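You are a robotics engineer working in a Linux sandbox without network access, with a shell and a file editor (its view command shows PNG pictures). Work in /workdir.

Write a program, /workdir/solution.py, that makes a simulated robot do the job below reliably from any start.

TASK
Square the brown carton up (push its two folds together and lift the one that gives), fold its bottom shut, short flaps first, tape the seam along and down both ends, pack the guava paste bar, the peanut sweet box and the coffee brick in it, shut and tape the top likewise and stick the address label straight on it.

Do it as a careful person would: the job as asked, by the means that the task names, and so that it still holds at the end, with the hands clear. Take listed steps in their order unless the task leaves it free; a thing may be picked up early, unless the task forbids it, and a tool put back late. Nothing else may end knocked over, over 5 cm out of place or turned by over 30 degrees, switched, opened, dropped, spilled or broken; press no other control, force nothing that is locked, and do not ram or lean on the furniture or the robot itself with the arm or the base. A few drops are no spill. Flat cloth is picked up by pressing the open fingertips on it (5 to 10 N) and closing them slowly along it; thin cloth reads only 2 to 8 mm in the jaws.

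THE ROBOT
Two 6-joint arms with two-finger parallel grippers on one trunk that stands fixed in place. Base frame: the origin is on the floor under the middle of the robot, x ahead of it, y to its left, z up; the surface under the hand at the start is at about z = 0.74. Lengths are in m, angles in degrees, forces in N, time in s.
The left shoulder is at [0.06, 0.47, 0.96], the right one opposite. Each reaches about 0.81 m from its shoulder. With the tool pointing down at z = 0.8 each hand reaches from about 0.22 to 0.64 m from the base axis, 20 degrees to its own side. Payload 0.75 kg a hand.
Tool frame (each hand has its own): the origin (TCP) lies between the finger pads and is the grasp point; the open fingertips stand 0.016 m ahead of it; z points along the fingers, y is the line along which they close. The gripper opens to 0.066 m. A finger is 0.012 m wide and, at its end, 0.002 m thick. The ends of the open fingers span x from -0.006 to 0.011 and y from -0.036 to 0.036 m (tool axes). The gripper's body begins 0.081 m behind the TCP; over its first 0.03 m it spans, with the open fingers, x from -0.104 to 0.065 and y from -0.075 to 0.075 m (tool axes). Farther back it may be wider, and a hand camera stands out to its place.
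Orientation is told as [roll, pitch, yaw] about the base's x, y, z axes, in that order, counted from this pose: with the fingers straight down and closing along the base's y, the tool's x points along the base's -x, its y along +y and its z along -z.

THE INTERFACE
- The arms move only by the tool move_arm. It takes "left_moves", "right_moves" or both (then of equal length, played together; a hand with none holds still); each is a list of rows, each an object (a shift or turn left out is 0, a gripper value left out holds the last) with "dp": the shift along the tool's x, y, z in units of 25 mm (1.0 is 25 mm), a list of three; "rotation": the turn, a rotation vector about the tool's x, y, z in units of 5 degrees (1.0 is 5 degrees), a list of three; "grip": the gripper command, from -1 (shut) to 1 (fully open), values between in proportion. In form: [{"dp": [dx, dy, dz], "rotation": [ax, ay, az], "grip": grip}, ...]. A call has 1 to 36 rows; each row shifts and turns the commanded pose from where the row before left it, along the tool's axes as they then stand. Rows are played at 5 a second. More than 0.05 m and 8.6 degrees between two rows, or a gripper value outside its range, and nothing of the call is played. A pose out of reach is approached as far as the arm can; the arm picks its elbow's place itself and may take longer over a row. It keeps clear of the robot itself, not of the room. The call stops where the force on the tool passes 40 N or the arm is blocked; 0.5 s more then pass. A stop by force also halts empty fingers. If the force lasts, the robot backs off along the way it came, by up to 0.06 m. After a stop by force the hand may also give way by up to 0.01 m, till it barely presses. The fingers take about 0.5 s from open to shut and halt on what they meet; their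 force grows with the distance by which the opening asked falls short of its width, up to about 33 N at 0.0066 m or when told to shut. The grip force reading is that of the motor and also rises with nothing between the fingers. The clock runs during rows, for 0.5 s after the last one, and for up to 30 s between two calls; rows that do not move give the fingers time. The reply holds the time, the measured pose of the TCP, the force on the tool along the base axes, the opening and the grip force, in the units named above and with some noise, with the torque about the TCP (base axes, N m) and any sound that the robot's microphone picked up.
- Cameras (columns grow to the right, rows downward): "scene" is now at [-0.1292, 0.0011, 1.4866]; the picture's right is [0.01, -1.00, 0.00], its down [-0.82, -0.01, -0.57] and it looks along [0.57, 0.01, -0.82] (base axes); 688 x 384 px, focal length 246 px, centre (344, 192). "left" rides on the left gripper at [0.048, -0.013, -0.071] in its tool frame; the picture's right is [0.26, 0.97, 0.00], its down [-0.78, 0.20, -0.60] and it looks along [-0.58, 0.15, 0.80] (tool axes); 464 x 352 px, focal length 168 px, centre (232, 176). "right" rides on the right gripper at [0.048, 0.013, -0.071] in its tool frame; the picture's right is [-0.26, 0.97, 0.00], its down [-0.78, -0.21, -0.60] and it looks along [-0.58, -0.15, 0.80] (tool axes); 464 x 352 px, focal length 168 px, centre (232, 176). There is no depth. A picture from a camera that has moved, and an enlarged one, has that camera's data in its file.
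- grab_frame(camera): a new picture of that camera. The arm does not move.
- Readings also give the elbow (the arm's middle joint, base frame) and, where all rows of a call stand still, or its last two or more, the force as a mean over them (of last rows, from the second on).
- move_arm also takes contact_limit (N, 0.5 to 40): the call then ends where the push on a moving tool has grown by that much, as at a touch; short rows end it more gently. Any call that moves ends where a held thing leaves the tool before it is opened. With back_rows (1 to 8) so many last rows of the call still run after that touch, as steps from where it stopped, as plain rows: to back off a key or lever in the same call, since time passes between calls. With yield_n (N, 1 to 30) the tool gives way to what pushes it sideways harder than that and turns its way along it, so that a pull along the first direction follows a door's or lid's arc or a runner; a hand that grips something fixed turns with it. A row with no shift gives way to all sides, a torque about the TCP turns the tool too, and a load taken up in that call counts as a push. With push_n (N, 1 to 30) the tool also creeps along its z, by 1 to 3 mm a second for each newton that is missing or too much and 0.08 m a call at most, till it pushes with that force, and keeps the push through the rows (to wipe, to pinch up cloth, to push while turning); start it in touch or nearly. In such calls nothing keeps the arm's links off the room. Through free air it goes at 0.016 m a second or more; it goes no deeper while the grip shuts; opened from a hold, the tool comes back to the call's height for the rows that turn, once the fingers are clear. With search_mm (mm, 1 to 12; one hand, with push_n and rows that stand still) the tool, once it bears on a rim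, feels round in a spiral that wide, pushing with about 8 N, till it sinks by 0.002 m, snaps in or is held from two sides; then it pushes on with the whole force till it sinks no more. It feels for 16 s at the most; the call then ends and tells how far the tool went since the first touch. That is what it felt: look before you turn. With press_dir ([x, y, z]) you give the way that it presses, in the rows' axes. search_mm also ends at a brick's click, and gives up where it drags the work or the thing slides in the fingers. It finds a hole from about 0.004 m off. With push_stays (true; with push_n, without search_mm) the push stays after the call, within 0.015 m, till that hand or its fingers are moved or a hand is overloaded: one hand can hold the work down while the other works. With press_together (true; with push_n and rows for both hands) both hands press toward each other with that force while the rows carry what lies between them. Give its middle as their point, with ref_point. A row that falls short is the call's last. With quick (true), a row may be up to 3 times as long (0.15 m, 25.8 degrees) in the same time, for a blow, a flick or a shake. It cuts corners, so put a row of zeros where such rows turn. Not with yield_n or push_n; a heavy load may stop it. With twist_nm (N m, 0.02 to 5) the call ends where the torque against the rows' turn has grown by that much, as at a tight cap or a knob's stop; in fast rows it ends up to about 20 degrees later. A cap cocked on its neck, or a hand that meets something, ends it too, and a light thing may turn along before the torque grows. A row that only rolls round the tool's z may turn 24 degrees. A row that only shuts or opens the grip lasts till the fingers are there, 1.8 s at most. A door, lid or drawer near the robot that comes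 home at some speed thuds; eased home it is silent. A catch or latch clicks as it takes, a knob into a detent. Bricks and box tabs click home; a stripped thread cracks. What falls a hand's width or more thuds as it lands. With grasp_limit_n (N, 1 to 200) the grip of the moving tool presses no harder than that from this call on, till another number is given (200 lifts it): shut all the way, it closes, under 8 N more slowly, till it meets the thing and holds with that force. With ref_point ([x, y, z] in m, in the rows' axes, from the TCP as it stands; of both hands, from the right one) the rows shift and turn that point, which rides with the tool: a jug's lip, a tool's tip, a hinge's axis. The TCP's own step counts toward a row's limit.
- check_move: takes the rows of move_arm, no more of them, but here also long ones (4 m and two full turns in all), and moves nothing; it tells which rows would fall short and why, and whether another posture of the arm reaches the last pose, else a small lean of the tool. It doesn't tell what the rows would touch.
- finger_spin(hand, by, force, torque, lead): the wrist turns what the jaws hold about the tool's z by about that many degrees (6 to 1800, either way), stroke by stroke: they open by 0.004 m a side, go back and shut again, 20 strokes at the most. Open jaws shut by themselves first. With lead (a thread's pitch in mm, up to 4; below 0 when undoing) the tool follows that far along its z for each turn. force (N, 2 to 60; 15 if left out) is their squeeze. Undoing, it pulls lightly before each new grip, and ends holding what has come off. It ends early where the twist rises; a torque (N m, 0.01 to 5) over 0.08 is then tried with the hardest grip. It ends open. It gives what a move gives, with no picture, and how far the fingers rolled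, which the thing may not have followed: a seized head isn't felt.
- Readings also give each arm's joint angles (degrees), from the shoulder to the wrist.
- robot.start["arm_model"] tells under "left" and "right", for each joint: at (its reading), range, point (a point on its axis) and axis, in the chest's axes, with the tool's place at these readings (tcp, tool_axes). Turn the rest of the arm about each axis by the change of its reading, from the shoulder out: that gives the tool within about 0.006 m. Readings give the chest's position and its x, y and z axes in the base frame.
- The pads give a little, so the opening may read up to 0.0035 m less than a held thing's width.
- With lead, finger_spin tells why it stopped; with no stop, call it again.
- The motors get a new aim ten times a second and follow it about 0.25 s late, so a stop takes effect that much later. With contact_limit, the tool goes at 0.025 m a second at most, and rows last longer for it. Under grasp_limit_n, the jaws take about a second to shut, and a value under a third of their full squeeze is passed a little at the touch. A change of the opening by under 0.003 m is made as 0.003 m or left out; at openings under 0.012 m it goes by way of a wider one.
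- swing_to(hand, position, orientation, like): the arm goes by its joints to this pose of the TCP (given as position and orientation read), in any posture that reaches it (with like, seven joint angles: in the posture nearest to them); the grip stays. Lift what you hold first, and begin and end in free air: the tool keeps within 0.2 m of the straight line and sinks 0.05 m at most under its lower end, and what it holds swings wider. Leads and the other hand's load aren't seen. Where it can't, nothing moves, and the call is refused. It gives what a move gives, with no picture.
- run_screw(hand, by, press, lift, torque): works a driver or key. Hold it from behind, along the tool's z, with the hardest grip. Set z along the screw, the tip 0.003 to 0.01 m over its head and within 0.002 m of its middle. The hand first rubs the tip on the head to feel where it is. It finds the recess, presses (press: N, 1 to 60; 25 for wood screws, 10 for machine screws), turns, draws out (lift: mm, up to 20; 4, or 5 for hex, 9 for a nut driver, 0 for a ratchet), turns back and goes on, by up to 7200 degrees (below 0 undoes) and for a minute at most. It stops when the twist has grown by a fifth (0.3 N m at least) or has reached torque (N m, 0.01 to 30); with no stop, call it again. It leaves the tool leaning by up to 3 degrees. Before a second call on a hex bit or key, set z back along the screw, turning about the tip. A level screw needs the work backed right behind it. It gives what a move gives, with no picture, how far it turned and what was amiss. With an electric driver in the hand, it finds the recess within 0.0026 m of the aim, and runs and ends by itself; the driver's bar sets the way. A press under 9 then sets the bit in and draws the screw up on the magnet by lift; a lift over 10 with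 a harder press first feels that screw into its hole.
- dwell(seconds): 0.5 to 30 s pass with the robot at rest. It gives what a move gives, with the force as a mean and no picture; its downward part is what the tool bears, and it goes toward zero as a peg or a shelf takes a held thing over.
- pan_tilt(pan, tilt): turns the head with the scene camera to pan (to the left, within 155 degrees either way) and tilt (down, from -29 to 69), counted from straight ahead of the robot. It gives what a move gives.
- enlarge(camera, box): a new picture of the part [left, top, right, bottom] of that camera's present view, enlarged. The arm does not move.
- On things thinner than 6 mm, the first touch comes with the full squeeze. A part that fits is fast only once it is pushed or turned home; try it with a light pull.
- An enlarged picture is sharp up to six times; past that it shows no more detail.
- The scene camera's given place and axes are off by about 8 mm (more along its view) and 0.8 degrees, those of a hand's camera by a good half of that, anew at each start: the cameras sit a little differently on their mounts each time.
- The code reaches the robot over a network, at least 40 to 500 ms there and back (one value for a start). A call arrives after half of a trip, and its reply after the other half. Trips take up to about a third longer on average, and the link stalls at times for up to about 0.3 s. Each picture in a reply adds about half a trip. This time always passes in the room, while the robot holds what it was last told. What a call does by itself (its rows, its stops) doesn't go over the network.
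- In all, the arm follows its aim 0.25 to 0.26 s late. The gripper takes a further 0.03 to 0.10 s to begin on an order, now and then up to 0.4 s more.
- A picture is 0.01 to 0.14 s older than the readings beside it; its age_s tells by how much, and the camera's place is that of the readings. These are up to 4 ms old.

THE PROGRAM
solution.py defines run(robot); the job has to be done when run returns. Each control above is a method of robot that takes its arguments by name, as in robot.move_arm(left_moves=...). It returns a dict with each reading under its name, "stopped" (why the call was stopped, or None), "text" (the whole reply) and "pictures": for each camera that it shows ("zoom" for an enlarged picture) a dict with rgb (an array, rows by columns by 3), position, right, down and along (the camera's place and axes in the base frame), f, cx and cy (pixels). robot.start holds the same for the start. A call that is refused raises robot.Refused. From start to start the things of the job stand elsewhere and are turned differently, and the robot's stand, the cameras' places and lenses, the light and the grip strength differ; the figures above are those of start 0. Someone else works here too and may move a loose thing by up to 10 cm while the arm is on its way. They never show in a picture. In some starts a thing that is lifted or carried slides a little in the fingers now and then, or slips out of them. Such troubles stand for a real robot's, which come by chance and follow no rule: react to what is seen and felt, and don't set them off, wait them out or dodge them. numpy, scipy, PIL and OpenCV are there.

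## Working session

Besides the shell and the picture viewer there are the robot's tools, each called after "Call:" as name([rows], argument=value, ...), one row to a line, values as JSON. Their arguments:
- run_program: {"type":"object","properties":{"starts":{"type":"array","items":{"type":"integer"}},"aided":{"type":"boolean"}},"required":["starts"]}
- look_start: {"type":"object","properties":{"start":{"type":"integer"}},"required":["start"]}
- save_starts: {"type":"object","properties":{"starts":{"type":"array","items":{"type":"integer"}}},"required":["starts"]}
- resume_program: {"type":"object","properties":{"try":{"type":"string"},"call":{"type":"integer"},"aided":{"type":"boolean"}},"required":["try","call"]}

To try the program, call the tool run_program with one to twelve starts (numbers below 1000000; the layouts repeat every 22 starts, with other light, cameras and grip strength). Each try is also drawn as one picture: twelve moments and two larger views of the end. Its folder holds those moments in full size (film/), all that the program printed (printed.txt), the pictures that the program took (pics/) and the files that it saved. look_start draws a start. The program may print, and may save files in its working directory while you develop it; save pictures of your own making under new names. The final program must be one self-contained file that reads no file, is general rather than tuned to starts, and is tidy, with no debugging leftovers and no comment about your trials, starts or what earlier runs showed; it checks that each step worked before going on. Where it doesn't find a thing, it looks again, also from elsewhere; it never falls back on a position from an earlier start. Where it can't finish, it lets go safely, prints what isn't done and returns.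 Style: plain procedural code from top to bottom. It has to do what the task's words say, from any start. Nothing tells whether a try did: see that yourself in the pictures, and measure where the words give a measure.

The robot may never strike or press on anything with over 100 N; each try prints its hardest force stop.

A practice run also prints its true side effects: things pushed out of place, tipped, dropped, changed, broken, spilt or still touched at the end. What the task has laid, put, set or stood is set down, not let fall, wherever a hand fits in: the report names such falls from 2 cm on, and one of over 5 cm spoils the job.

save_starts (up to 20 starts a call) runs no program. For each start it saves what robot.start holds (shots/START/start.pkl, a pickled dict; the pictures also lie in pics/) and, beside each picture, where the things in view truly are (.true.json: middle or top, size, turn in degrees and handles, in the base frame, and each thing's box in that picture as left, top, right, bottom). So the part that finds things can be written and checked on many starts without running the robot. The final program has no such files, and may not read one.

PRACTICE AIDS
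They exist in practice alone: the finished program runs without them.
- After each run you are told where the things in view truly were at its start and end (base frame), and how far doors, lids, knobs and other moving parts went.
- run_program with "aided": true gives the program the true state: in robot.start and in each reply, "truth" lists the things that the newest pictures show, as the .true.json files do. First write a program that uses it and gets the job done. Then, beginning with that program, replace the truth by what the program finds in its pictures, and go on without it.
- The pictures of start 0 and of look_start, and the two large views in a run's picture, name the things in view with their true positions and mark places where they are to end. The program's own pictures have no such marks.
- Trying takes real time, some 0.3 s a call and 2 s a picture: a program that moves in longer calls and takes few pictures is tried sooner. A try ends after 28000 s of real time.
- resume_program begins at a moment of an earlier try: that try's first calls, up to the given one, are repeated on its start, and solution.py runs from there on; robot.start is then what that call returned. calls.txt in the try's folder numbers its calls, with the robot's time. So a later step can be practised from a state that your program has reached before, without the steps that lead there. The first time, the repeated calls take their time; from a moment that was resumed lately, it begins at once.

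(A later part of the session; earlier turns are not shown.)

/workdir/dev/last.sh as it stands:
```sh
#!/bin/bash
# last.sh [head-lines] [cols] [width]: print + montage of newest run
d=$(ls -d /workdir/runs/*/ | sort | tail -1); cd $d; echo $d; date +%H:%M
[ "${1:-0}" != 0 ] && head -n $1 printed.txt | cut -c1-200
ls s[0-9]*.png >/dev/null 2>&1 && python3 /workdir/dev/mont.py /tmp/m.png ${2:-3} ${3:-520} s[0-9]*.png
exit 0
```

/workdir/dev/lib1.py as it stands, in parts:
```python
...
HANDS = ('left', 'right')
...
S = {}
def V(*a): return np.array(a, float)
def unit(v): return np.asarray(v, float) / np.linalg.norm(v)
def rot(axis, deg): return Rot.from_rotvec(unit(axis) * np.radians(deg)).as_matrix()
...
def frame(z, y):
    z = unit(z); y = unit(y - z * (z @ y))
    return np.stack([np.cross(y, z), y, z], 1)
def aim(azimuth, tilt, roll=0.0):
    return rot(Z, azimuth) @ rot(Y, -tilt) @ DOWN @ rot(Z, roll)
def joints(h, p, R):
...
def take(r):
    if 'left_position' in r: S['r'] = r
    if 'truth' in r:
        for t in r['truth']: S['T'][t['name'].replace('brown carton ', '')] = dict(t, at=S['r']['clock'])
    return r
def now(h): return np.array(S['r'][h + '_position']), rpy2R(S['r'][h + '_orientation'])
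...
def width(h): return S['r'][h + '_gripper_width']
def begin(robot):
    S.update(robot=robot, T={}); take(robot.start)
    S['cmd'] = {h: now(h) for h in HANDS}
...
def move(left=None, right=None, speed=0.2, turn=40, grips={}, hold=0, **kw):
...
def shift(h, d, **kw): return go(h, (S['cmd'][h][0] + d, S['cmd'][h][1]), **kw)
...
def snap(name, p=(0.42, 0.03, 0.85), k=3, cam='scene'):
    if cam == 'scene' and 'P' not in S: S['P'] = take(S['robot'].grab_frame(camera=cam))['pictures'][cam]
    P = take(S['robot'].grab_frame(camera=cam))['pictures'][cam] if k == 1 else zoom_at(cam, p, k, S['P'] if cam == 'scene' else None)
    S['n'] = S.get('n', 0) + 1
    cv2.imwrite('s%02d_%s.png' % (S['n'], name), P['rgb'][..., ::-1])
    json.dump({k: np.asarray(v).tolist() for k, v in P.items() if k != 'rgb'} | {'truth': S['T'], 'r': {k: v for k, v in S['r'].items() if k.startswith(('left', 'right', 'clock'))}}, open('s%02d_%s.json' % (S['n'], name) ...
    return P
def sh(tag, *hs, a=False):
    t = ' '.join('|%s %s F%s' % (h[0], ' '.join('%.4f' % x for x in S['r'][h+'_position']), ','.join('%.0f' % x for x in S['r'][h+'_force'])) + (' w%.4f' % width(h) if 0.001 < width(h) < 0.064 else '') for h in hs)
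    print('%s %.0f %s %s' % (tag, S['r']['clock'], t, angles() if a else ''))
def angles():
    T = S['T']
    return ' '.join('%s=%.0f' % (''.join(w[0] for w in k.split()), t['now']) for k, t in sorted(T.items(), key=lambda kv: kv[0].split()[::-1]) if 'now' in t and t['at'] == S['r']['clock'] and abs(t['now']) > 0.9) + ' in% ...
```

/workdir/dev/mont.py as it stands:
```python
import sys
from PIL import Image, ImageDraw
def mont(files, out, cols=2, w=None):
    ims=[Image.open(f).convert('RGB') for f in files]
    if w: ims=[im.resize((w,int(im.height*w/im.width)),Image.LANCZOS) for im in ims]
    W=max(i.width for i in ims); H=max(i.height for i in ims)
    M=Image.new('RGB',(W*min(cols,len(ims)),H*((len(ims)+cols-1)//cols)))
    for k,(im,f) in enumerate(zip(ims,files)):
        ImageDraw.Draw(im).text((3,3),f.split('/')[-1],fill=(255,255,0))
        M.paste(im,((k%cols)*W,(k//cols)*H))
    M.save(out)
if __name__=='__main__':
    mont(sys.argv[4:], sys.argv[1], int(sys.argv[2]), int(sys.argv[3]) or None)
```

Call:
run_program(starts=[0], aided=true)

```text
start 0: the program ran to its end; ended at 77 s after 39 calls; force stops 0; side effects: none; picture: runs/006_start0/film.png
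truly, at the start (base frame, m): guava paste bar middle [0.307, 0.355, 0.759], turned 1.0 degrees; brown carton inside top [0.405, 0.11, 0.828], turned -90.0 degrees; peanut sweet box middle [0.461, 0.325, 0.759], turned -27.0 degrees; coffee brick middle [0.645, 0.319, 0.761], turned 19.0 degrees; address label middle [0.525, -0.43, 0.815], turned -90.0 degrees; brown carton back bottom flap middle [0.356, -0.06, 0.752], turned to 0.0 degrees (shut 90.0, open 0.0); brown carton front bottom flap middle [0.356, 0.11, 0.742], turned to 0.0 degrees (shut 90.0, open 0.0); brown carton left wall middle [0.45, 0.145, 0.749], turned to 2.0 degrees (shut 90.0, open 0.0); brown carton left bottom flap middle [0.36, 0.145, 0.749], turned to 0.0 degrees (shut 90.0, open 0.0); brown carton back wall middle [0.45, -0.06, 0.752], turned to 178.0 degrees (shut 90.0, open 0.0); brown carton left top flap middle [0.54, 0.145, 0.749], turned to 0.0 degrees (shut 90.0, open 0.0); brown carton front top flap middle [0.544, 0.11, 0.742], turned to 0.0 degrees (shut 90.0, open 0.0); brown carton back top flap middle [0.544, -0.06, 0.752], turned to 0.0 degrees (shut 90.0, open 0.0); red tape gun middle [0.449, -0.276, 0.769], turned 2.0 degrees
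truly, at the end (base frame, m): guava paste bar middle [0.307, 0.355, 0.759], turned 1.0 degrees; brown carton inside top [0.447, 0.162, 0.829], turned -83.0 degrees; peanut sweet box middle [0.468, 0.346, 0.759], turned -21.0 degrees; coffee brick middle [0.646, 0.337, 0.761], turned 6.0 degrees; address label middle [0.525, -0.43, 0.815], turned -90.0 degrees; brown carton left wall middle [0.487, 0.202, 0.749], turned to 2.0 degrees (shut 90.0, open 0.0); brown carton left bottom flap middle [0.397, 0.191, 0.748], turned to 0.2 degrees (shut 90.0, open 0.0); brown carton left top flap middle [0.576, 0.213, 0.748], turned to 0.4 degrees (shut 90.0, open 0.0); red tape gun middle [0.449, -0.276, 0.769], turned 2.0 degrees; brown carton front bottom flap middle [0.398, 0.156, 0.742], turned to 0.1 degrees (shut 90.0, open 0.0); brown carton front top flap middle [0.584, 0.178, 0.742], turned to -0.0 degrees (shut 90.0, open 0.0); brown carton right wall middle [0.515, -0.037, 0.745], turned to 2.0 degrees (shut 90.0, open 0.0); brown carton right bottom flap middle [0.426, -0.047, 0.745], turned to -0.1 degrees (shut 90.0, open 0.0); brown carton back wall middle [0.511, -0.002, 0.752], turned to 178.0 degrees (shut 90.0, open 0.0); brown carton back bottom flap middle [0.418, -0.013, 0.751], turned to 0.4 degrees (shut 90.0, open 0.0); brown carton right top flap middle [0.604, -0.026, 0.745], turned to -0.1 degrees (shut 90.0, open 0.0)
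truly, parts that move: brown carton back bottom flap turns from 90 (shut) to 0 (open) degrees: 0 at the start, 0 to 0.4 on the way, 0.4 at the end; brown carton front bottom flap turns from 90 (shut) to 0 (open) degrees: 0 at the start, 0 to 0.1 on the way, 0.1 at the end; brown carton left wall turns from 90 (shut) to 0 (open) degrees: 2 at the start, 2 to 2.1 on the way, 2 at the end; brown carton left bottom flap turns from 90 (shut) to 0 (open) degrees: 0 at the start, 0 to 0.2 on the way, 0.2 at the end; brown carton back wall turns from 90 (shut) to 0 (open) degrees: 178 at the start, 177.9 to 178 on the way, 178 at the end; brown carton left top flap turns from 90 (shut) to 0 (open) degrees: 0 at the start, 0 to 0.4 on the way, 0.4 at the end; brown carton front top flap turns from 90 (shut) to 0 (open) degrees: 0 at the start, -0.1 to 0 on the way, -0 at the end; brown carton back top flap turns from 90 (shut) to 0 (open) degrees: 0 at the start, 0 to 0.5 on the way, 0.5 at the end
11, 0.829] -90.0
r in 11 |l 0.4503 0.2365 0.7574 F-6,7,3 |r 0.4382 -0.1873 0.7627 F-4,-6,0 bw=178 lw=2 in[0.407, 0.113, 0.829] -90.0
r in 12 |l 0.4514 0.2392 0.7574 F-6,7,3 |r 0.4425 -0.1849 0.7652 F-5,-9,2 bw=178 lw=2 in[0.409, 0.115, 0.83] -90.0
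r in 13 |l 0.4523 0.2410 0.7575 F-6,7,4 |r 0.4427 -0.1829 0.7643 F-6,-11,3 bw=178 lw=2 in[0.41, 0.117, 0.83] -90.0
r in 14 |l 0.4537 0.2428 0.7574 F-5,7,4 |r 0.4445 -0.1810 0.7642 F-5,-11,2 bw=178 lw=2 in[0.411, 0.119, 0.829] -90.0
arc5 15 |l 0.4548 0.2448 0.7573 F-5,8,4 |r 0.4403 -0.1787 0.7634 F6,-0,-6 bw=178 lw=2 in[0.411, 0.121, 0.829] -90.0
arc10 16 |l 0.4549 0.2452 0.7573 F-4,8,5 |r 0.4416 -0.1778 0.7761 F6,-0,-5 bw=178 lw=2 in[0.411, 0.124, 0.833] -90.0
arc20 18 |l 0.4558 0.2469 0.7574 F-4,9,4 |r 0.4436 -0.1742 0.7999 F8,-3,-4 bw=178 lw=2 in[0.413, 0.131, 0.84] -90.0
arc30 19 |l 0.4573 0.2498 0.7573 F-4,10,5 |r 0.4482 -0.1685 0.8200 F3,-7,-4 bw=178 lw=2 in[0.415, 0.139, 0.845] -89.0
arc45 21 |l 0.4607 0.2568 0.7570 F-3,12,6 |r 0.4570 -0.1550 0.8549 F-0,-14,-2 bw=178 lw=2 in[0.42, 0.154, 0.854] -89.0
arc60 22 |l 0.4634 0.2645 0.7568 F-4,16,10 |r 0.4756 -0.1385 0.8869 F1,-21,4 bw=178 lw=2 in[0.426, 0.17, 0.862] -86.0
  stop: row 4 (right hand): the arm was blocked (hand on something outside)
arc75 24 |l 0.4642 0.2675 0.7566 F-1,1,0 |r 0.4881 -0.1304 0.9016 F3,1,-1 bw=178 lw=2 in[0.43, 0.176, 0.865] -84.0
  stop: row 13 (right hand): the arm was blocked (hand on something outside)
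arc90 27 |l 0.4745 0.2940 0.7569 F0,0,0 |r 0.5051 -0.0987 0.9116 F3,4,-2 bw=178 lw=2 in[0.441, 0.206, 0.867] -83.0
over 28 |r 0.5049 -0.0990 0.9113 F4,3,-3 bw=178 lw=2 in[0.441, 0.205, 0.867] -83.0
free 30  bw=178 lw=2 in[0.447, 0.162, 0.829] -83.0
later 34  bw=178 lw=2 in[0.447, 0.162, 0.829] -83.0
over 37 |r 0.5024 -0.0714 0.9140 F-6,-4,2 bw=178 lw=2 in[0.447, 0.162, 0.829] -83.0
free 39  bw=178 lw=2 in[0.447, 0.162, 0.829] -83.0
later 43  bw=178 lw=2 in[0.447, 0.162, 0.829] -83.0
over 47 |r 0.5008 -0.0402 0.9054 F-6,-5,3 bw=178 lw=2 in[0.447, 0.162, 0.829] -83.0
free 50  bw=178 lw=2 in[0.447, 0.162, 0.829] -83.0
later 53  bw=178 lw=2 in[0.447, 0.162, 0.829] -83.0
over 58 |r 0.5006 -0.0111 0.8883 F-6,-5,3 bw=178 lw=2 in[0.447, 0.162, 0.829] -83.0
free 61  bw=178 lw=2 in[0.447, 0.162, 0.829] -83.0
later 64  bw=178 lw=2 in[0.447, 0.162, 0.829] -83.0
over 70 |r 0.5024 0.0176 0.8658 F-8,-6,2 bw=178 lw=2 in[0.447, 0.162, 0.829] -83.0
free 73  bw=178 lw=2 in[0.447, 0.162, 0.829] -83.0
later 77  bw=178 lw=2 in[0.447, 0.162, 0.829] -83.0
```

```bash
/workdir/dev/last.sh 14
```

```text
/workdir/runs/006_start0/
02:05
  stop: row 8 (left hand): changed
table 6 |l 0.4503 0.2449 0.7558 F1,0,-1 
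  stop: row 7 (right hand): changed
table 8 |r 0.4356 -0.1897 0.7591 F0,-0,-3 
l in 10 |l 0.4492 0.2350 0.7574 F-6,4,3 
r in 10 |l 0.4493 0.2351 0.7574 F-6,4,3 |r 0.4356 -0.1887 0.7601 F-3,-4,-2 bw=178 lw=2 in[0.406, 0.111, 0.829] -90.0
r in 11 |l 0.4503 0.2365 0.7574 F-6,7,3 |r 0.4382 -0.1873 0.7627 F-4,-6,0 bw=178 lw=2 in[0.407, 0.113, 0.829] -90.0
r in 12 |l 0.4514 0.2392 0.7574 F-6,7,3 |r 0.4425 -0.1849 0.7652 F-5,-9,2 bw=178 lw=2 in[0.409, 0.115, 0.83] -90.0
r in 13 |l 0.4523 0.2410 0.7575 F-6,7,4 |r 0.4427 -0.1829 0.7643 F-6,-11,3 bw=178 lw=2 in[0.41, 0.117, 0.83] -90.0
r in 14 |l 0.4537 0.2428 0.7574 F-5,7,4 |r 0.4445 -0.1810 0.7642 F-5,-11,2 bw=178 lw=2 in[0.411, 0.119, 0.829] -90.0
arc5 15 |l 0.4548 0.2448 0.7573 F-5,8,4 |r 0.4403 -0.1787 0.7634 F6,-0,-6 bw=178 lw=2 in[0.411, 0.121, 0.829] -90.0
arc10 16 |l 0.4549 0.2452 0.7573 F-4,8,5 |r 0.4416 -0.1778 0.7761 F6,-0,-5 bw=178 lw=2 in[0.411, 0.124, 0.833] -90.0
arc20 18 |l 0.4558 0.2469 0.7574 F-4,9,4 |r 0.4436 -0.1742 0.7999 F8,-3,-4 bw=178 lw=2 in[0.413, 0.131, 0.84] -90.0
arc30 19 |l 0.4573 0.2498 0.7573 F-4,10,5 |r 0.4482 -0.1685 0.8200 F3,-7,-4 bw=178 lw=2 in[0.415, 0.139, 0.845] -89.0
```

View /tmp/m.png

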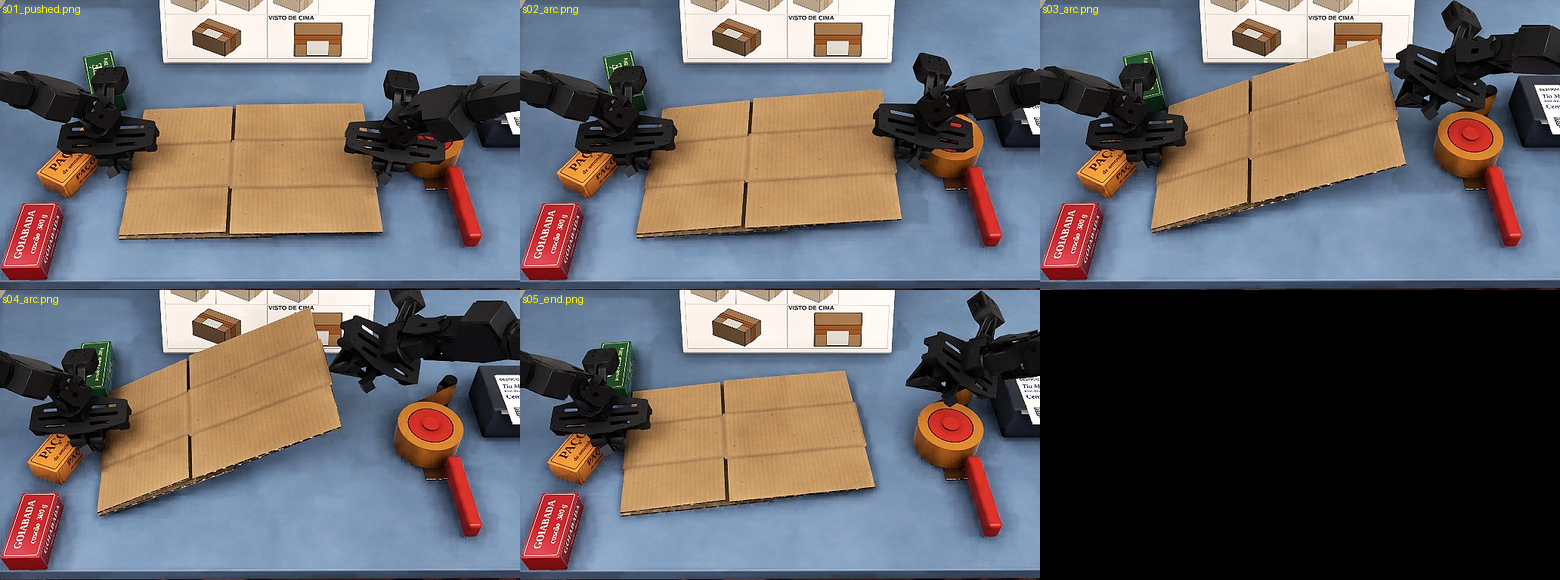

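```bash
cd /workdir/dev && cat > e5.py <<'EOF'
def run(robot):
    begin(robot)
    take(robot.pan_tilt(pan=0,tilt=48))
    T=S['T']
    tip=lambda p,R:(p-0.0155*R[:,2],R)
    for name,tl,tr,g in [('x15',15,15,1),('x45',35,40,1),('y40',35,40,-1)]:
        a=np.radians(T['inside']['yaw']+90); u=V(np.cos(a),np.sin(a),0); v=np.cross(Z,u)
        c=V(*T['inside']['top'][:2],0.74)+0.045*u
        zl=rot(u,-tl)@-Z; zr=rot(u,tr)@-Z
        RL=frame(zl,u if g>0 else v); RR=frame(zr,-u if g>0 else v)
        move(left=[tip(c+0.135*v+0.12*Z,RL),tip(c+0.135*v+0.03*Z,RL)], right=[tip(c-0.305*v+0.12*Z,RR),tip(c-0.305*v+0.03*Z,RR)], grips={'left':g,'right':g})
        for h in HANDS: shift(h,-0.05*Z,contact_limit=4,speed=0.03); sh(name+' table',h)
        def both(dl,dr): move(left=(S['cmd']['left'][0]+dl,RL),right=(S['cmd']['right'][0]+dr,RR),speed=0.03)
        both(-0.015*v,0.015*v)
        snap(name+'_r',c-0.29*v,4,'right'); snap(name+'_l',c+0.12*v,4,'left')
        for i in range(5):
            both(-0.01*v,0.01*v+(0.018*Z if i==1 else 0)); sh('in',*HANDS,a=True); print('     ',T['left wall']['now'])
            if T['left wall']['now']>10: break
        snap(name)
        if T['left wall']['now']>10: break
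        both(0.03*v,-0.03*v-0.018*Z); both(0.035*v,-0.035*v); both(0.1*Z,0.1*Z)
EOF
cat lib1.py e5.py > ../solution.py
```

```text
(no output)
```

Call:
run_program(starts=[5], aided=true)

```text
start 5: the program ran to its end; ended at 64 s after 53 calls; force stops 0; side effects: none; picture: runs/007_start5/film.png
truly, at the start (base frame, m): brown carton middle [0.386, 0.149, 0.742], turned -90.0 degrees; guava paste bar middle [0.328, 0.419, 0.759], turned 126.0 degrees; brown carton inside top [0.342, 0.149, 0.828], turned -90.0 degrees; peanut sweet box middle [0.555, 0.333, 0.759], turned -58.0 degrees; coffee brick middle [0.679, 0.294, 0.761], turned -110.0 degrees; address label middle [0.41, -0.486, 0.815], turned -89.0 degrees; brown carton left wall middle [0.386, 0.184, 0.749], turned to 2.0 degrees (shut 90.0, open 0.0); brown carton left top flap middle [0.476, 0.185, 0.749], turned to 0.0 degrees (shut 90.0, open 0.0); brown carton left bottom flap middle [0.296, 0.184, 0.749], turned to 0.0 degrees (shut 90.0, open 0.0); brown carton back bottom flap middle [0.293, -0.021, 0.752], turned to 0.0 degrees (shut 90.0, open 0.0); brown carton front top flap middle [0.48, 0.149, 0.742], turned to 0.0 degrees (shut 90.0, open 0.0); brown carton back wall middle [0.387, -0.021, 0.752], turned to 178.0 degrees (shut 90.0, open 0.0); brown carton front bottom flap middle [0.293, 0.148, 0.742], turned to 0.0 degrees (shut 90.0, open 0.0); brown carton back top flap middle [0.481, -0.02, 0.752], turned to 0.0 degrees (shut 90.0, open 0.0)
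truly, at the end (base frame, m): brown carton middle [0.386, 0.078, 0.742], turned -89.0 degrees; guava paste bar middle [0.328, 0.419, 0.759], turned 126.0 degrees; brown carton inside top [0.341, 0.078, 0.828], turned -89.0 degrees; peanut sweet box middle [0.555, 0.333, 0.759], turned -58.0 degrees; coffee brick middle [0.679, 0.294, 0.761], turned -110.0 degrees; address label middle [0.41, -0.486, 0.815], turned -89.0 degrees; brown carton right wall middle [0.389, -0.127, 0.745], turned to 2.0 degrees (shut 90.0, open 0.0); brown carton back wall middle [0.388, -0.091, 0.752], turned to 178.0 degrees (shut 90.0, open 0.0); brown carton left wall middle [0.386, 0.114, 0.749], turned to 2.0 degrees (shut 90.0, open 0.0); brown carton right bottom flap middle [0.299, -0.128, 0.745], turned to -0.0 degrees (shut 90.0, open 0.0); brown carton back top flap middle [0.482, -0.09, 0.752], turned to 0.0 degrees (shut 90.0, open 0.0); brown carton back bottom flap middle [0.294, -0.093, 0.752], turned to 0.0 degrees (shut 90.0, open 0.0); brown carton left top flap middle [0.475, 0.115, 0.749], turned to 0.0 degrees (shut 90.0, open 0.0); brown carton left bottom flap middle [0.296, 0.112, 0.749], turned to 0.0 degrees (shut 90.0, open 0.0); red tape gun middle [0.495, -0.309, 0.769], turned -5.0 degrees; brown carton front top flap middle [0.48, 0.08, 0.742], turned to 0.0 degrees (shut 90.0, open 0.0)
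truly, parts that move: brown carton left wall turns from 90 (shut) to 0 (open) degrees: 2 at the start, 2 to 2 on the way, 2 at the end; brown carton left top flap turns from 90 (shut) to 0 (open) degrees: 0 at the start, 0 to 0 on the way, 0 at the end; brown carton left bottom flap turns from 90 (shut) to 0 (open) degrees: 0 at the start, 0 to 0 on the way, 0 at the end; brown carton back bottom flap turns from 90 (shut) to 0 (open) degrees: 0 at the start, 0 to 0 on the way, 0 at the end; brown carton front top flap turns from 90 (shut) to 0 (open) degrees: 0 at the start, 0 to 0 on the way, 0 at the end; brown carton back wall turns from 90 (shut) to 0 (open) degrees: 178 at the start, 178 to 178 on the way, 178 at the end; brown carton front bottom flap turns from 90 (shut) to 0 (open) degrees: 0 at the start, 0 to 0 on the way, 0 at the end; brown carton back top flap turns from 90 (shut) to 0 (open) degrees: 0 at the start, 0 to 0 on the way, 0 at the end
  stop: row 7 (left hand): changed
x15 table 7 |l 0.3860 0.2878 0.7565 F0,-1,-4 
  stop: row 3 (right hand): changed
x15 table 8 |r 0.3876 -0.1585 0.7833 F1,2,-3 
in 11 |l 0.3842 0.2664 0.7588 F-5,3,3 |r 0.3891 -0.1347 0.7902 F-5,-5,2 bw=178 lw=2 rw=2 in[0.341, 0.141, 0.828] -89.0
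      2.0
in 12 |l 0.3848 0.2550 0.7585 F-5,3,3 |r 0.3868 -0.1281 0.7973 F-1,-1,-4 bw=178 lw=2 rw=2 in[0.341, 0.129, 0.828] -89.0
      2.0
in 13 |l 0.3845 0.2460 0.7573 F-6,3,2 |r 0.3902 -0.1167 0.8055 F-4,-4,1 bw=178 lw=2 rw=2 in[0.34, 0.12, 0.828] -88.0
      2.0
in 14 |l 0.3858 0.2365 0.7567 F-5,4,3 |r 0.3899 -0.1054 0.8073 F-6,-6,2 bw=178 lw=2 rw=2 in[0.341, 0.111, 0.828] -88.0
      2.0
in 15 |l 0.3856 0.2260 0.7573 F-5,4,2 |r 0.3896 -0.0951 0.8083 F-6,-5,2 bw=178 lw=2 rw=2 in[0.34, 0.1, 0.829] -88.0
      2.0
  stop: row 6 (left hand): changed
x45 table 26 |l 0.3774 0.2476 0.7599 F2,-0,-5 
  stop: row 5 (right hand): changed
x45 table 28 |r 0.3982 -0.2115 0.7727 F1,-1,-3 
in 31 |l 0.3758 0.2237 0.7614 F-4,2,4 |r 0.3967 -0.1870 0.7774 F-4,-2,1 bw=178 lw=2 rw=2 in[0.341, 0.1, 0.828] -88.0
      2.0
in 32 |l 0.3783 0.2158 0.7620 F-3,5,6 |r 0.3957 -0.1786 0.7877 F0,0,-5 bw=178 lw=2 rw=2 in[0.342, 0.096, 0.828] -88.0
      2.0
in 33 |l 0.3793 0.2066 0.7626 F-4,4,5 |r 0.3950 -0.1677 0.7912 F-2,-1,-3 bw=178 lw=2 rw=2 in[0.342, 0.09, 0.828] -89.0
      2.0
in 34 |l 0.3799 0.1973 0.7626 F-4,4,5 |r 0.3964 -0.1586 0.7943 F-3,-2,0 bw=178 lw=2 rw=2 in[0.342, 0.082, 0.828] -89.0
      2.0
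in 35 |l 0.3820 0.1869 0.7626 F-4,5,5 |r 0.3973 -0.1484 0.7973 F-5,-3,3 bw=178 lw=2 rw=2 in[0.343, 0.074, 0.828] -90.0
      2.0
  stop: row 8 (left hand): changed
y40 table 49 |l 0.3816 0.2683 0.7501 F-2,1,3 
  stop: row 3 (right hand): changed
y40 table 50 |r 0.3884 -0.1919 0.7834 F2,2,-6 
in 52 |l 0.3812 0.2463 0.7524 F-5,2,5 |r 0.3893 -0.1669 0.7906 F-5,-2,3 bw=178 lw=2 rw=2 in[0.34, 0.119, 0.828] -90.0
      2.0
in 54 |l 0.3826 0.2359 0.7522 F-5,4,8 |r 0.3866 -0.1599 0.7982 F0,-0,-6 bw=178 lw=2 rw=2 in[0.341, 0.109, 0.828] -90.0
      2.0
in 55 |l 0.3817 0.2264 0.7524 F-4,3,5 |r 0.3881 -0.1489 0.8035 F-2,-2,-2 bw=178 lw=2 rw=2 in[0.341, 0.099, 0.828] -89.0
      2.0
in 56 |l 0.3827 0.2176 0.7521 F-4,5,6 |r 0.3888 -0.1382 0.8078 F-4,-3,1 bw=178 lw=2 rw=2 in[0.342, 0.09, 0.828] -90.0
      2.0
in 57 |l 0.3811 0.2059 0.7524 F-4,4,4 |r 0.3899 -0.1281 0.8098 F-5,-3,2 bw=178 lw=2 rw=2 in[0.341, 0.078, 0.828] -89.0
      2.0
```

```bash
/workdir/dev/last.sh 14
```

```text
/workdir/runs/007_start5/
02:08
  stop: row 7 (left hand): changed
x15 table 7 |l 0.3860 0.2878 0.7565 F0,-1,-4 
  stop: row 3 (right hand): changed
x15 table 8 |r 0.3876 -0.1585 0.7833 F1,2,-3 
in 11 |l 0.3842 0.2664 0.7588 F-5,3,3 |r 0.3891 -0.1347 0.7902 F-5,-5,2 bw=178 lw=2 rw=2 in[0.341, 0.141, 0.828] -89.0
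      2.0
in 12 |l 0.3848 0.2550 0.7585 F-5,3,3 |r 0.3868 -0.1281 0.7973 F-1,-1,-4 bw=178 lw=2 rw=2 in[0.341, 0.129, 0.828] -89.0
      2.0
in 13 |l 0.3845 0.2460 0.7573 F-6,3,2 |r 0.3902 -0.1167 0.8055 F-4,-4,1 bw=178 lw=2 rw=2 in[0.34, 0.12, 0.828] -88.0
      2.0
in 14 |l 0.3858 0.2365 0.7567 F-5,4,3 |r 0.3899 -0.1054 0.8073 F-6,-6,2 bw=178 lw=2 rw=2 in[0.341, 0.111, 0.828] -88.0
      2.0
in 15 |l 0.3856 0.2260 0.7573 F-5,4,2 |r 0.3896 -0.0951 0.8083 F-6,-5,2 bw=178 lw=2 rw=2 in[0.34, 0.1, 0.829] -88.0
      2.0
```

View /tmp/m.png

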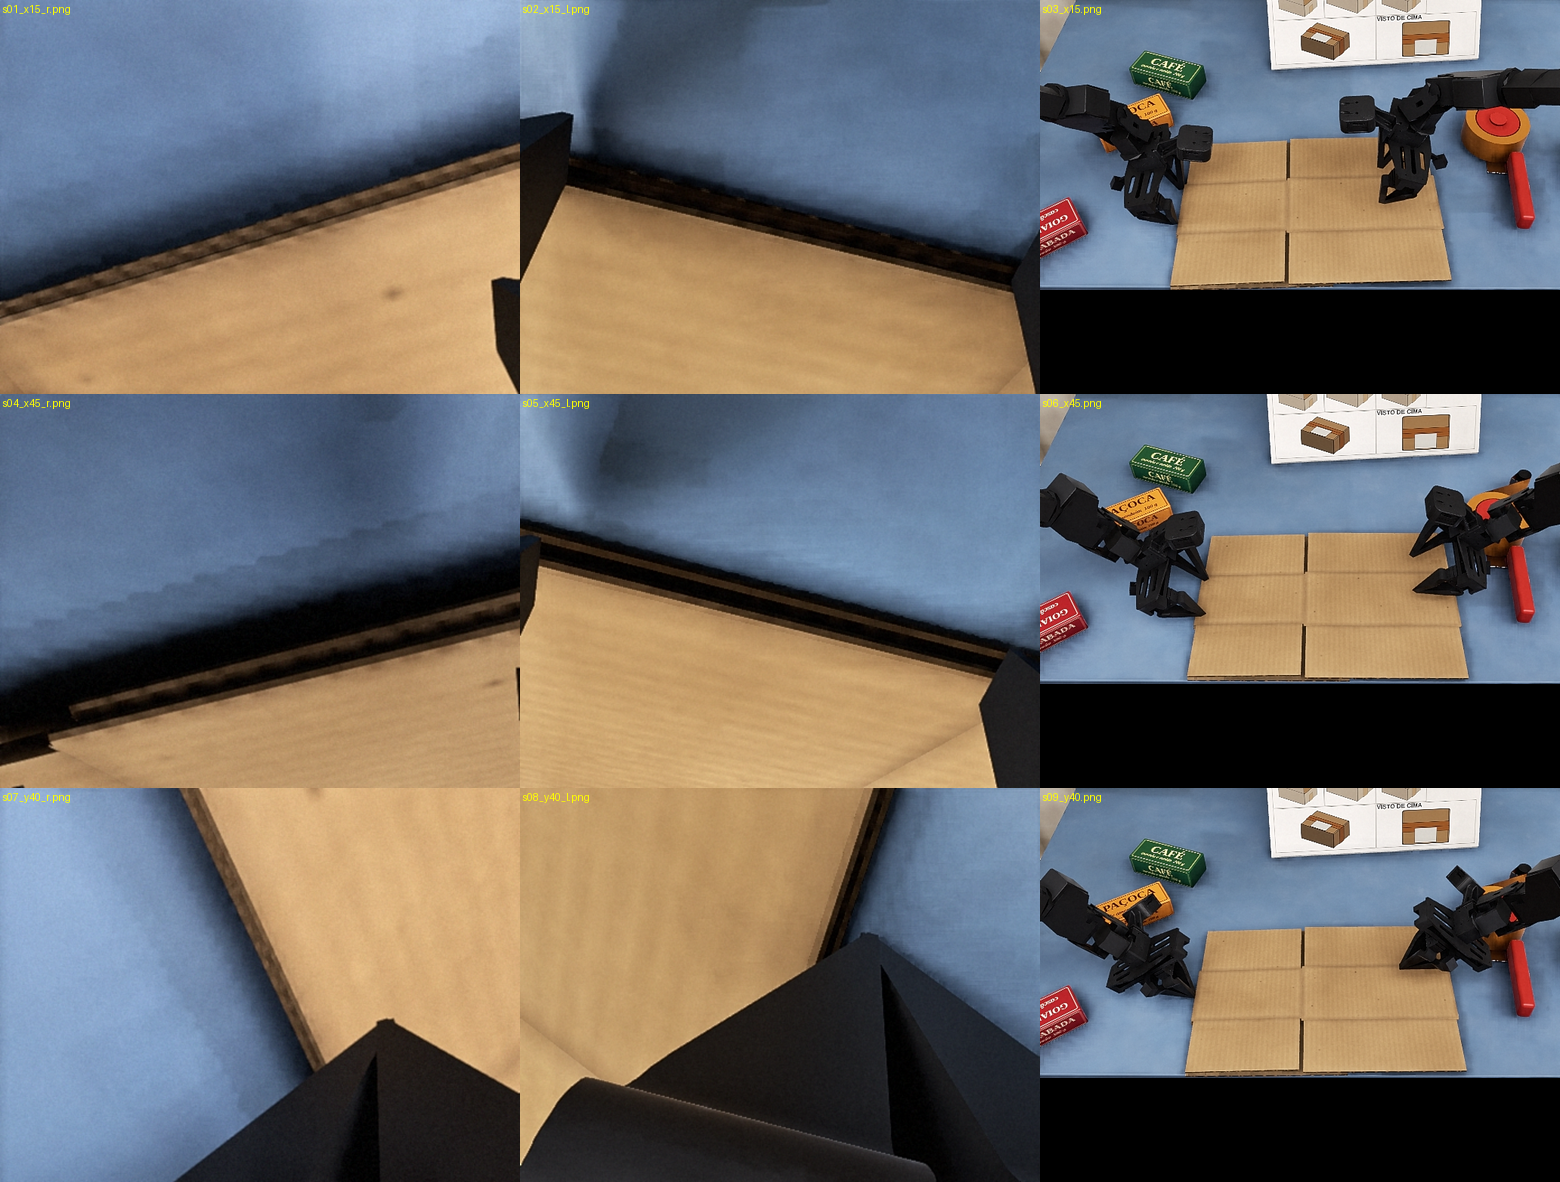

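```bash
cd /workdir/dev
cat >> lib1.py <<'EOF'
def tip(p, R): return p - 0.0155 * R[:, 2], R
def lowest(h):
    p, R = now(h); w = width(h) / 2 + 0.002
    return min((p + R @ V(x, y, 0.0155))[2] for x in (-0.006, 0.006) for y in (-w, w))
def land(h, z=0.74, more=0.003):
    for i in range(4):
        gap = lowest(h) - z
        if gap < 0.0015: break
        shift(h, -(gap + 0.001) * Z, speed=0.04)
    shift(h, -more * Z, speed=0.04)
EOF
sed -i 's/for h in HANDS: shift(h,-0.05\*Z,contact_limit=4,speed=0.03); sh(name+. table.,h)/for h in HANDS: land(h); sh(name+" table",h)/; /snap(name+._r./d; s/; print(.     .,T\[.left wall.\]\[.now.\])//' e5.py
sed -i "s/'%s=%.0f' % (''.join/'%s=%.1f' % (''.join/" lib1.py
cat lib1.py e5.py > ../solution.py
```

```text
(no output)
```

Call:
run_program(starts=[5], aided=true)

```text
start 5: the program ran to its end; ended at 72 s after 53 calls; force stops 4, the hardest at 48 N; side effects: none; picture: runs/008_start5/film.png
truly, at the start (base frame, m): brown carton middle [0.386, 0.149, 0.742], turned -90.0 degrees; guava paste bar middle [0.328, 0.419, 0.759], turned 126.0 degrees; brown carton inside top [0.342, 0.149, 0.828], turned -90.0 degrees; peanut sweet box middle [0.555, 0.333, 0.759], turned -58.0 degrees; coffee brick middle [0.679, 0.294, 0.761], turned -110.0 degrees; address label middle [0.41, -0.486, 0.815], turned -89.0 degrees; brown carton left wall middle [0.386, 0.184, 0.749], turned to 2.0 degrees (shut 90.0, open 0.0); brown carton left top flap middle [0.476, 0.185, 0.749], turned to 0.0 degrees (shut 90.0, open 0.0); brown carton left bottom flap middle [0.296, 0.184, 0.749], turned to 0.0 degrees (shut 90.0, open 0.0); brown carton back bottom flap middle [0.293, -0.021, 0.752], turned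 to 0.0 degrees (shut 90.0, open 0.0); brown carton front top flap middle [0.48, 0.149, 0.742], turned to 0.0 degrees (shut 90.0, open 0.0); brown carton back wall middle [0.387, -0.021, 0.752], turned to 178.0 degrees (shut 90.0, open 0.0); brown carton front bottom flap middle [0.293, 0.148, 0.742], turned to 0.0 degrees (shut 90.0, open 0.0); brown carton back top flap middle [0.481, -0.02, 0.752], turned to 0.0 degrees (shut 90.0, open 0.0)
truly, at the end (base frame, m): brown carton middle [0.395, -0.02, 0.746], turned -83.0 degrees; guava paste bar middle [0.328, 0.419, 0.759], turned 126.0 degrees; brown carton inside top [0.351, -0.028, 0.833], turned -83.0 degrees; peanut sweet box middle [0.555, 0.333, 0.759], turned -58.0 degrees; coffee brick middle [0.679, 0.294, 0.761], turned -110.0 degrees; address label middle [0.41, -0.486, 0.815], turned -89.0 degrees; brown carton back wall middle [0.414, -0.189, 0.75], turned to 178.0 degrees (shut 90.0, open 0.0); brown carton back top flap middle [0.508, -0.178, 0.75], turned to 0.4 degrees (shut 90.0, open 0.0); brown carton right bottom flap middle [0.329, -0.234, 0.742], turned to 0.0 degrees (shut 90.0, open 0.0); red tape gun middle [0.55, -0.345, 0.77], turned 21.0 degrees; brown carton left wall middle [0.391, 0.015, 0.754], turned to 2.0 degrees (shut 90.0, open 0.0); brown carton back bottom flap middle [0.321, -0.2, 0.75], turned to 0.0 degrees (shut 90.0, open 0.0); brown carton left top flap middle [0.48, 0.025, 0.754], turned to 0.0 degrees (shut 90.0, open 0.0); brown carton left bottom flap middle [0.301, 0.004, 0.754], turned to 0.0 degrees (shut 90.0, open 0.0); label feeder middle [0.436, -0.485, 0.777], turned -89.0 degrees; brown carton front top flap middle [0.488, -0.009, 0.746], turned to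 0.0 degrees (shut 90.0, open 0.0)
truly, parts that move: brown carton left wall turns from 90 (shut) to 0 (open) degrees: 2 at the start, 2 to 2 on the way, 2 at the end; brown carton left top flap turns from 90 (shut) to 0 (open) degrees: 0 at the start, 0 to 0 on the way, 0 at the end; brown carton left bottom flap turns from 90 (shut) to 0 (open) degrees: 0 at the start, 0 to 0 on the way, 0 at the end; brown carton back bottom flap turns from 90 (shut) to 0 (open) degrees: 0 at the start, 0 to 0 on the way, 0 at the end; brown carton front top flap turns from 90 (shut) to 0 (open) degrees: 0 at the start, 0 to 0 on the way, 0 at the end; brown carton back wall turns from 90 (shut) to 0 (open) degrees: 178 at the start, 178 to 178 on the way, 178 at the end; brown carton front bottom flap turns from 90 (shut) to 0 (open) degrees: 0 at the start, 0 to 0 on the way, 0 at the end; brown carton back top flap turns from 90 (shut) to 0 (open) degrees: 0 at the start, 0 to 0.4 on the way, 0.4 at the end
x15 table 7 |l 0.3874 0.2871 0.7561 F-12,5,20 
x15 table 9 |r 0.3876 -0.1562 0.7546 F0,1,3 
  stop: row 2 (left hand): passed its limit at 40 N (the readings are from after the stop)
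in 12 |l 0.3885 0.2843 0.7571 F-4,2,10 |r 0.3936 -0.1506 0.7548 F4,3,4 bw=178.0 lw=2.0 in[0.342, 0.149, 0.828] -90.0
in 13 |l 0.3889 0.2760 0.7578 F-6,3,3 |r 0.3897 -0.1475 0.7615 F0,-0,-5 bw=178.0 lw=2.0 in[0.342, 0.15, 0.828] -90.0
in 14 |l 0.3882 0.2673 0.7565 F-5,2,3 |r 0.3915 -0.1345 0.7689 F-3,-3,-1 bw=178.0 lw=2.0 in[0.343, 0.142, 0.829] -90.0
in 15 |l 0.3887 0.2573 0.7576 F-6,4,2 |r 0.3934 -0.1229 0.7755 F-5,-5,2 bw=178.0 lw=2.0 in[0.344, 0.132, 0.829] -89.0
in 16 |l 0.3886 0.2467 0.7579 F-6,3,3 |r 0.3927 -0.1129 0.7755 F-5,-4,2 bw=178.0 lw=2.0 in[0.344, 0.121, 0.829] -89.0
x45 table 28 |l 0.3784 0.2345 0.7549 F-14,11,25 
  stop: row 1 (right hand): passed its limit at 43 N (the readings are from after the stop)
x45 table 33 |r 0.4069 -0.2187 0.7629 F-2,-1,8 
in 35 |l 0.3799 0.2184 0.7556 F-9,12,10 |r 0.4083 -0.2041 0.7628 F-10,-12,14 bw=178.0 lw=2.0 in[0.341, 0.089, 0.828] -88.0
in 36 |l 0.3848 0.2104 0.7561 F-3,5,4 |r 0.4071 -0.1969 0.7678 F0,-1,-5 bw=178.0 lw=2.0 in[0.346, 0.08, 0.829] -88.0
in 37 |l 0.3806 0.1925 0.7575 F-4,4,4 |r 0.3985 -0.1780 0.7704 F0,-0,-3 bw=178.0 lw=2.0 in[0.345, 0.065, 0.828] -86.0
in 38 |l 0.3818 0.1835 0.7577 F-5,4,5 |r 0.3993 -0.1673 0.7735 F-2,-2,0 bw=178.0 lw=2.0 in[0.347, 0.057, 0.828] -86.0
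in 39 |l 0.3819 0.1738 0.7584 F-4,4,6 |r 0.4002 -0.1570 0.7766 F-3,-2,3 bw=178.0 lw=2.0 in[0.347, 0.047, 0.828] -86.0
y40 table 53 |l 0.3740 0.1666 0.7504 F-7,5,9 
  stop: row 3 (right hand): passed its limit at 48 N (the readings are from after the stop)
  stop: row 3 (right hand): passed its limit at 40 N (the readings are from after the stop)
y40 table 58 |r 0.4352 -0.2774 0.7733 F1,0,6 
in 60 |l 0.3758 0.1456 0.7532 F-6,6,5 |r 0.4304 -0.2556 0.7708 F-5,-2,4 bw=178.0 lw=2.0 in[0.344, 0.013, 0.832] -85.0
in 62 |l 0.3768 0.1362 0.7523 F-6,6,4 |r 0.4270 -0.2464 0.7785 F2,1,-5 bw=178.0 lw=2.0 in[0.346, 0.003, 0.833] -84.0
in 63 |l 0.3788 0.1268 0.7518 F-6,6,5 |r 0.4245 -0.2378 0.7796 F-1,-1,-3 bw=178.0 lw=2.0 in[0.348, -0.006, 0.833] -84.0
in 64 |l 0.3796 0.1148 0.7520 F-6,6,4 |r 0.4252 -0.2274 0.7818 F-2,-1,-2 bw=178.0 lw=2.0 in[0.35, -0.018, 0.833] -84.0
in 64 |l 0.3792 0.1054 0.7520 F-6,6,4 |r 0.4235 -0.2174 0.7826 F-3,-0,-1 bw=178.0 lw=2.0 in[0.35, -0.028, 0.833] -83.0
```

```bash
cd /workdir/dev && cat > e6.py <<'EOF'
def run(robot):
    begin(robot)
    rng=np.random.default_rng(1); log=[]
    def rec(tag):
        log.append({'tag':tag,'t':S['r']['clock'],**{h:{'cp':S['cmd'][h][0].tolist(),'cR':S['cmd'][h][1].tolist(),**{k:S['r'][h+'_'+k] for k in ('position','orientation','force','moment','joint angles')}} for h in HANDS}})
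    rec('start')
    for i in range(14):
        goal={}
        for h,s in (('left',1),('right',-1)):
            while True:
                p=V(rng.uniform(0.3,0.52),s*rng.uniform(0.12,0.3),rng.uniform(0.93,1.08))
                R=aim(-s*rng.uniform(0,70),rng.uniform(0,75),rng.uniform(-80,80)); j=joints(h,p,R)
                if j is not None and j[6]<0.56 and 25<j[4]<110 and abs(j[3])<70: break
            goal[h]=(p,R)
        move(**goal,hold=2); rec('far')
        for k in range(3):
            d=unit(rng.normal(size=3))*0.025; w=rot(rng.normal(size=3),5)
            move(**{h:(S['cmd'][h][0]+d,w@S['cmd'][h][1]) for h in HANDS},speed=0.05,hold=2); rec('near')
    json.dump({'log':log,'model':robot.start['arm_model']},open('id.json','w'))
EOF
cat lib1.py e6.py > ../solution.py
```

```text
(no output)
```

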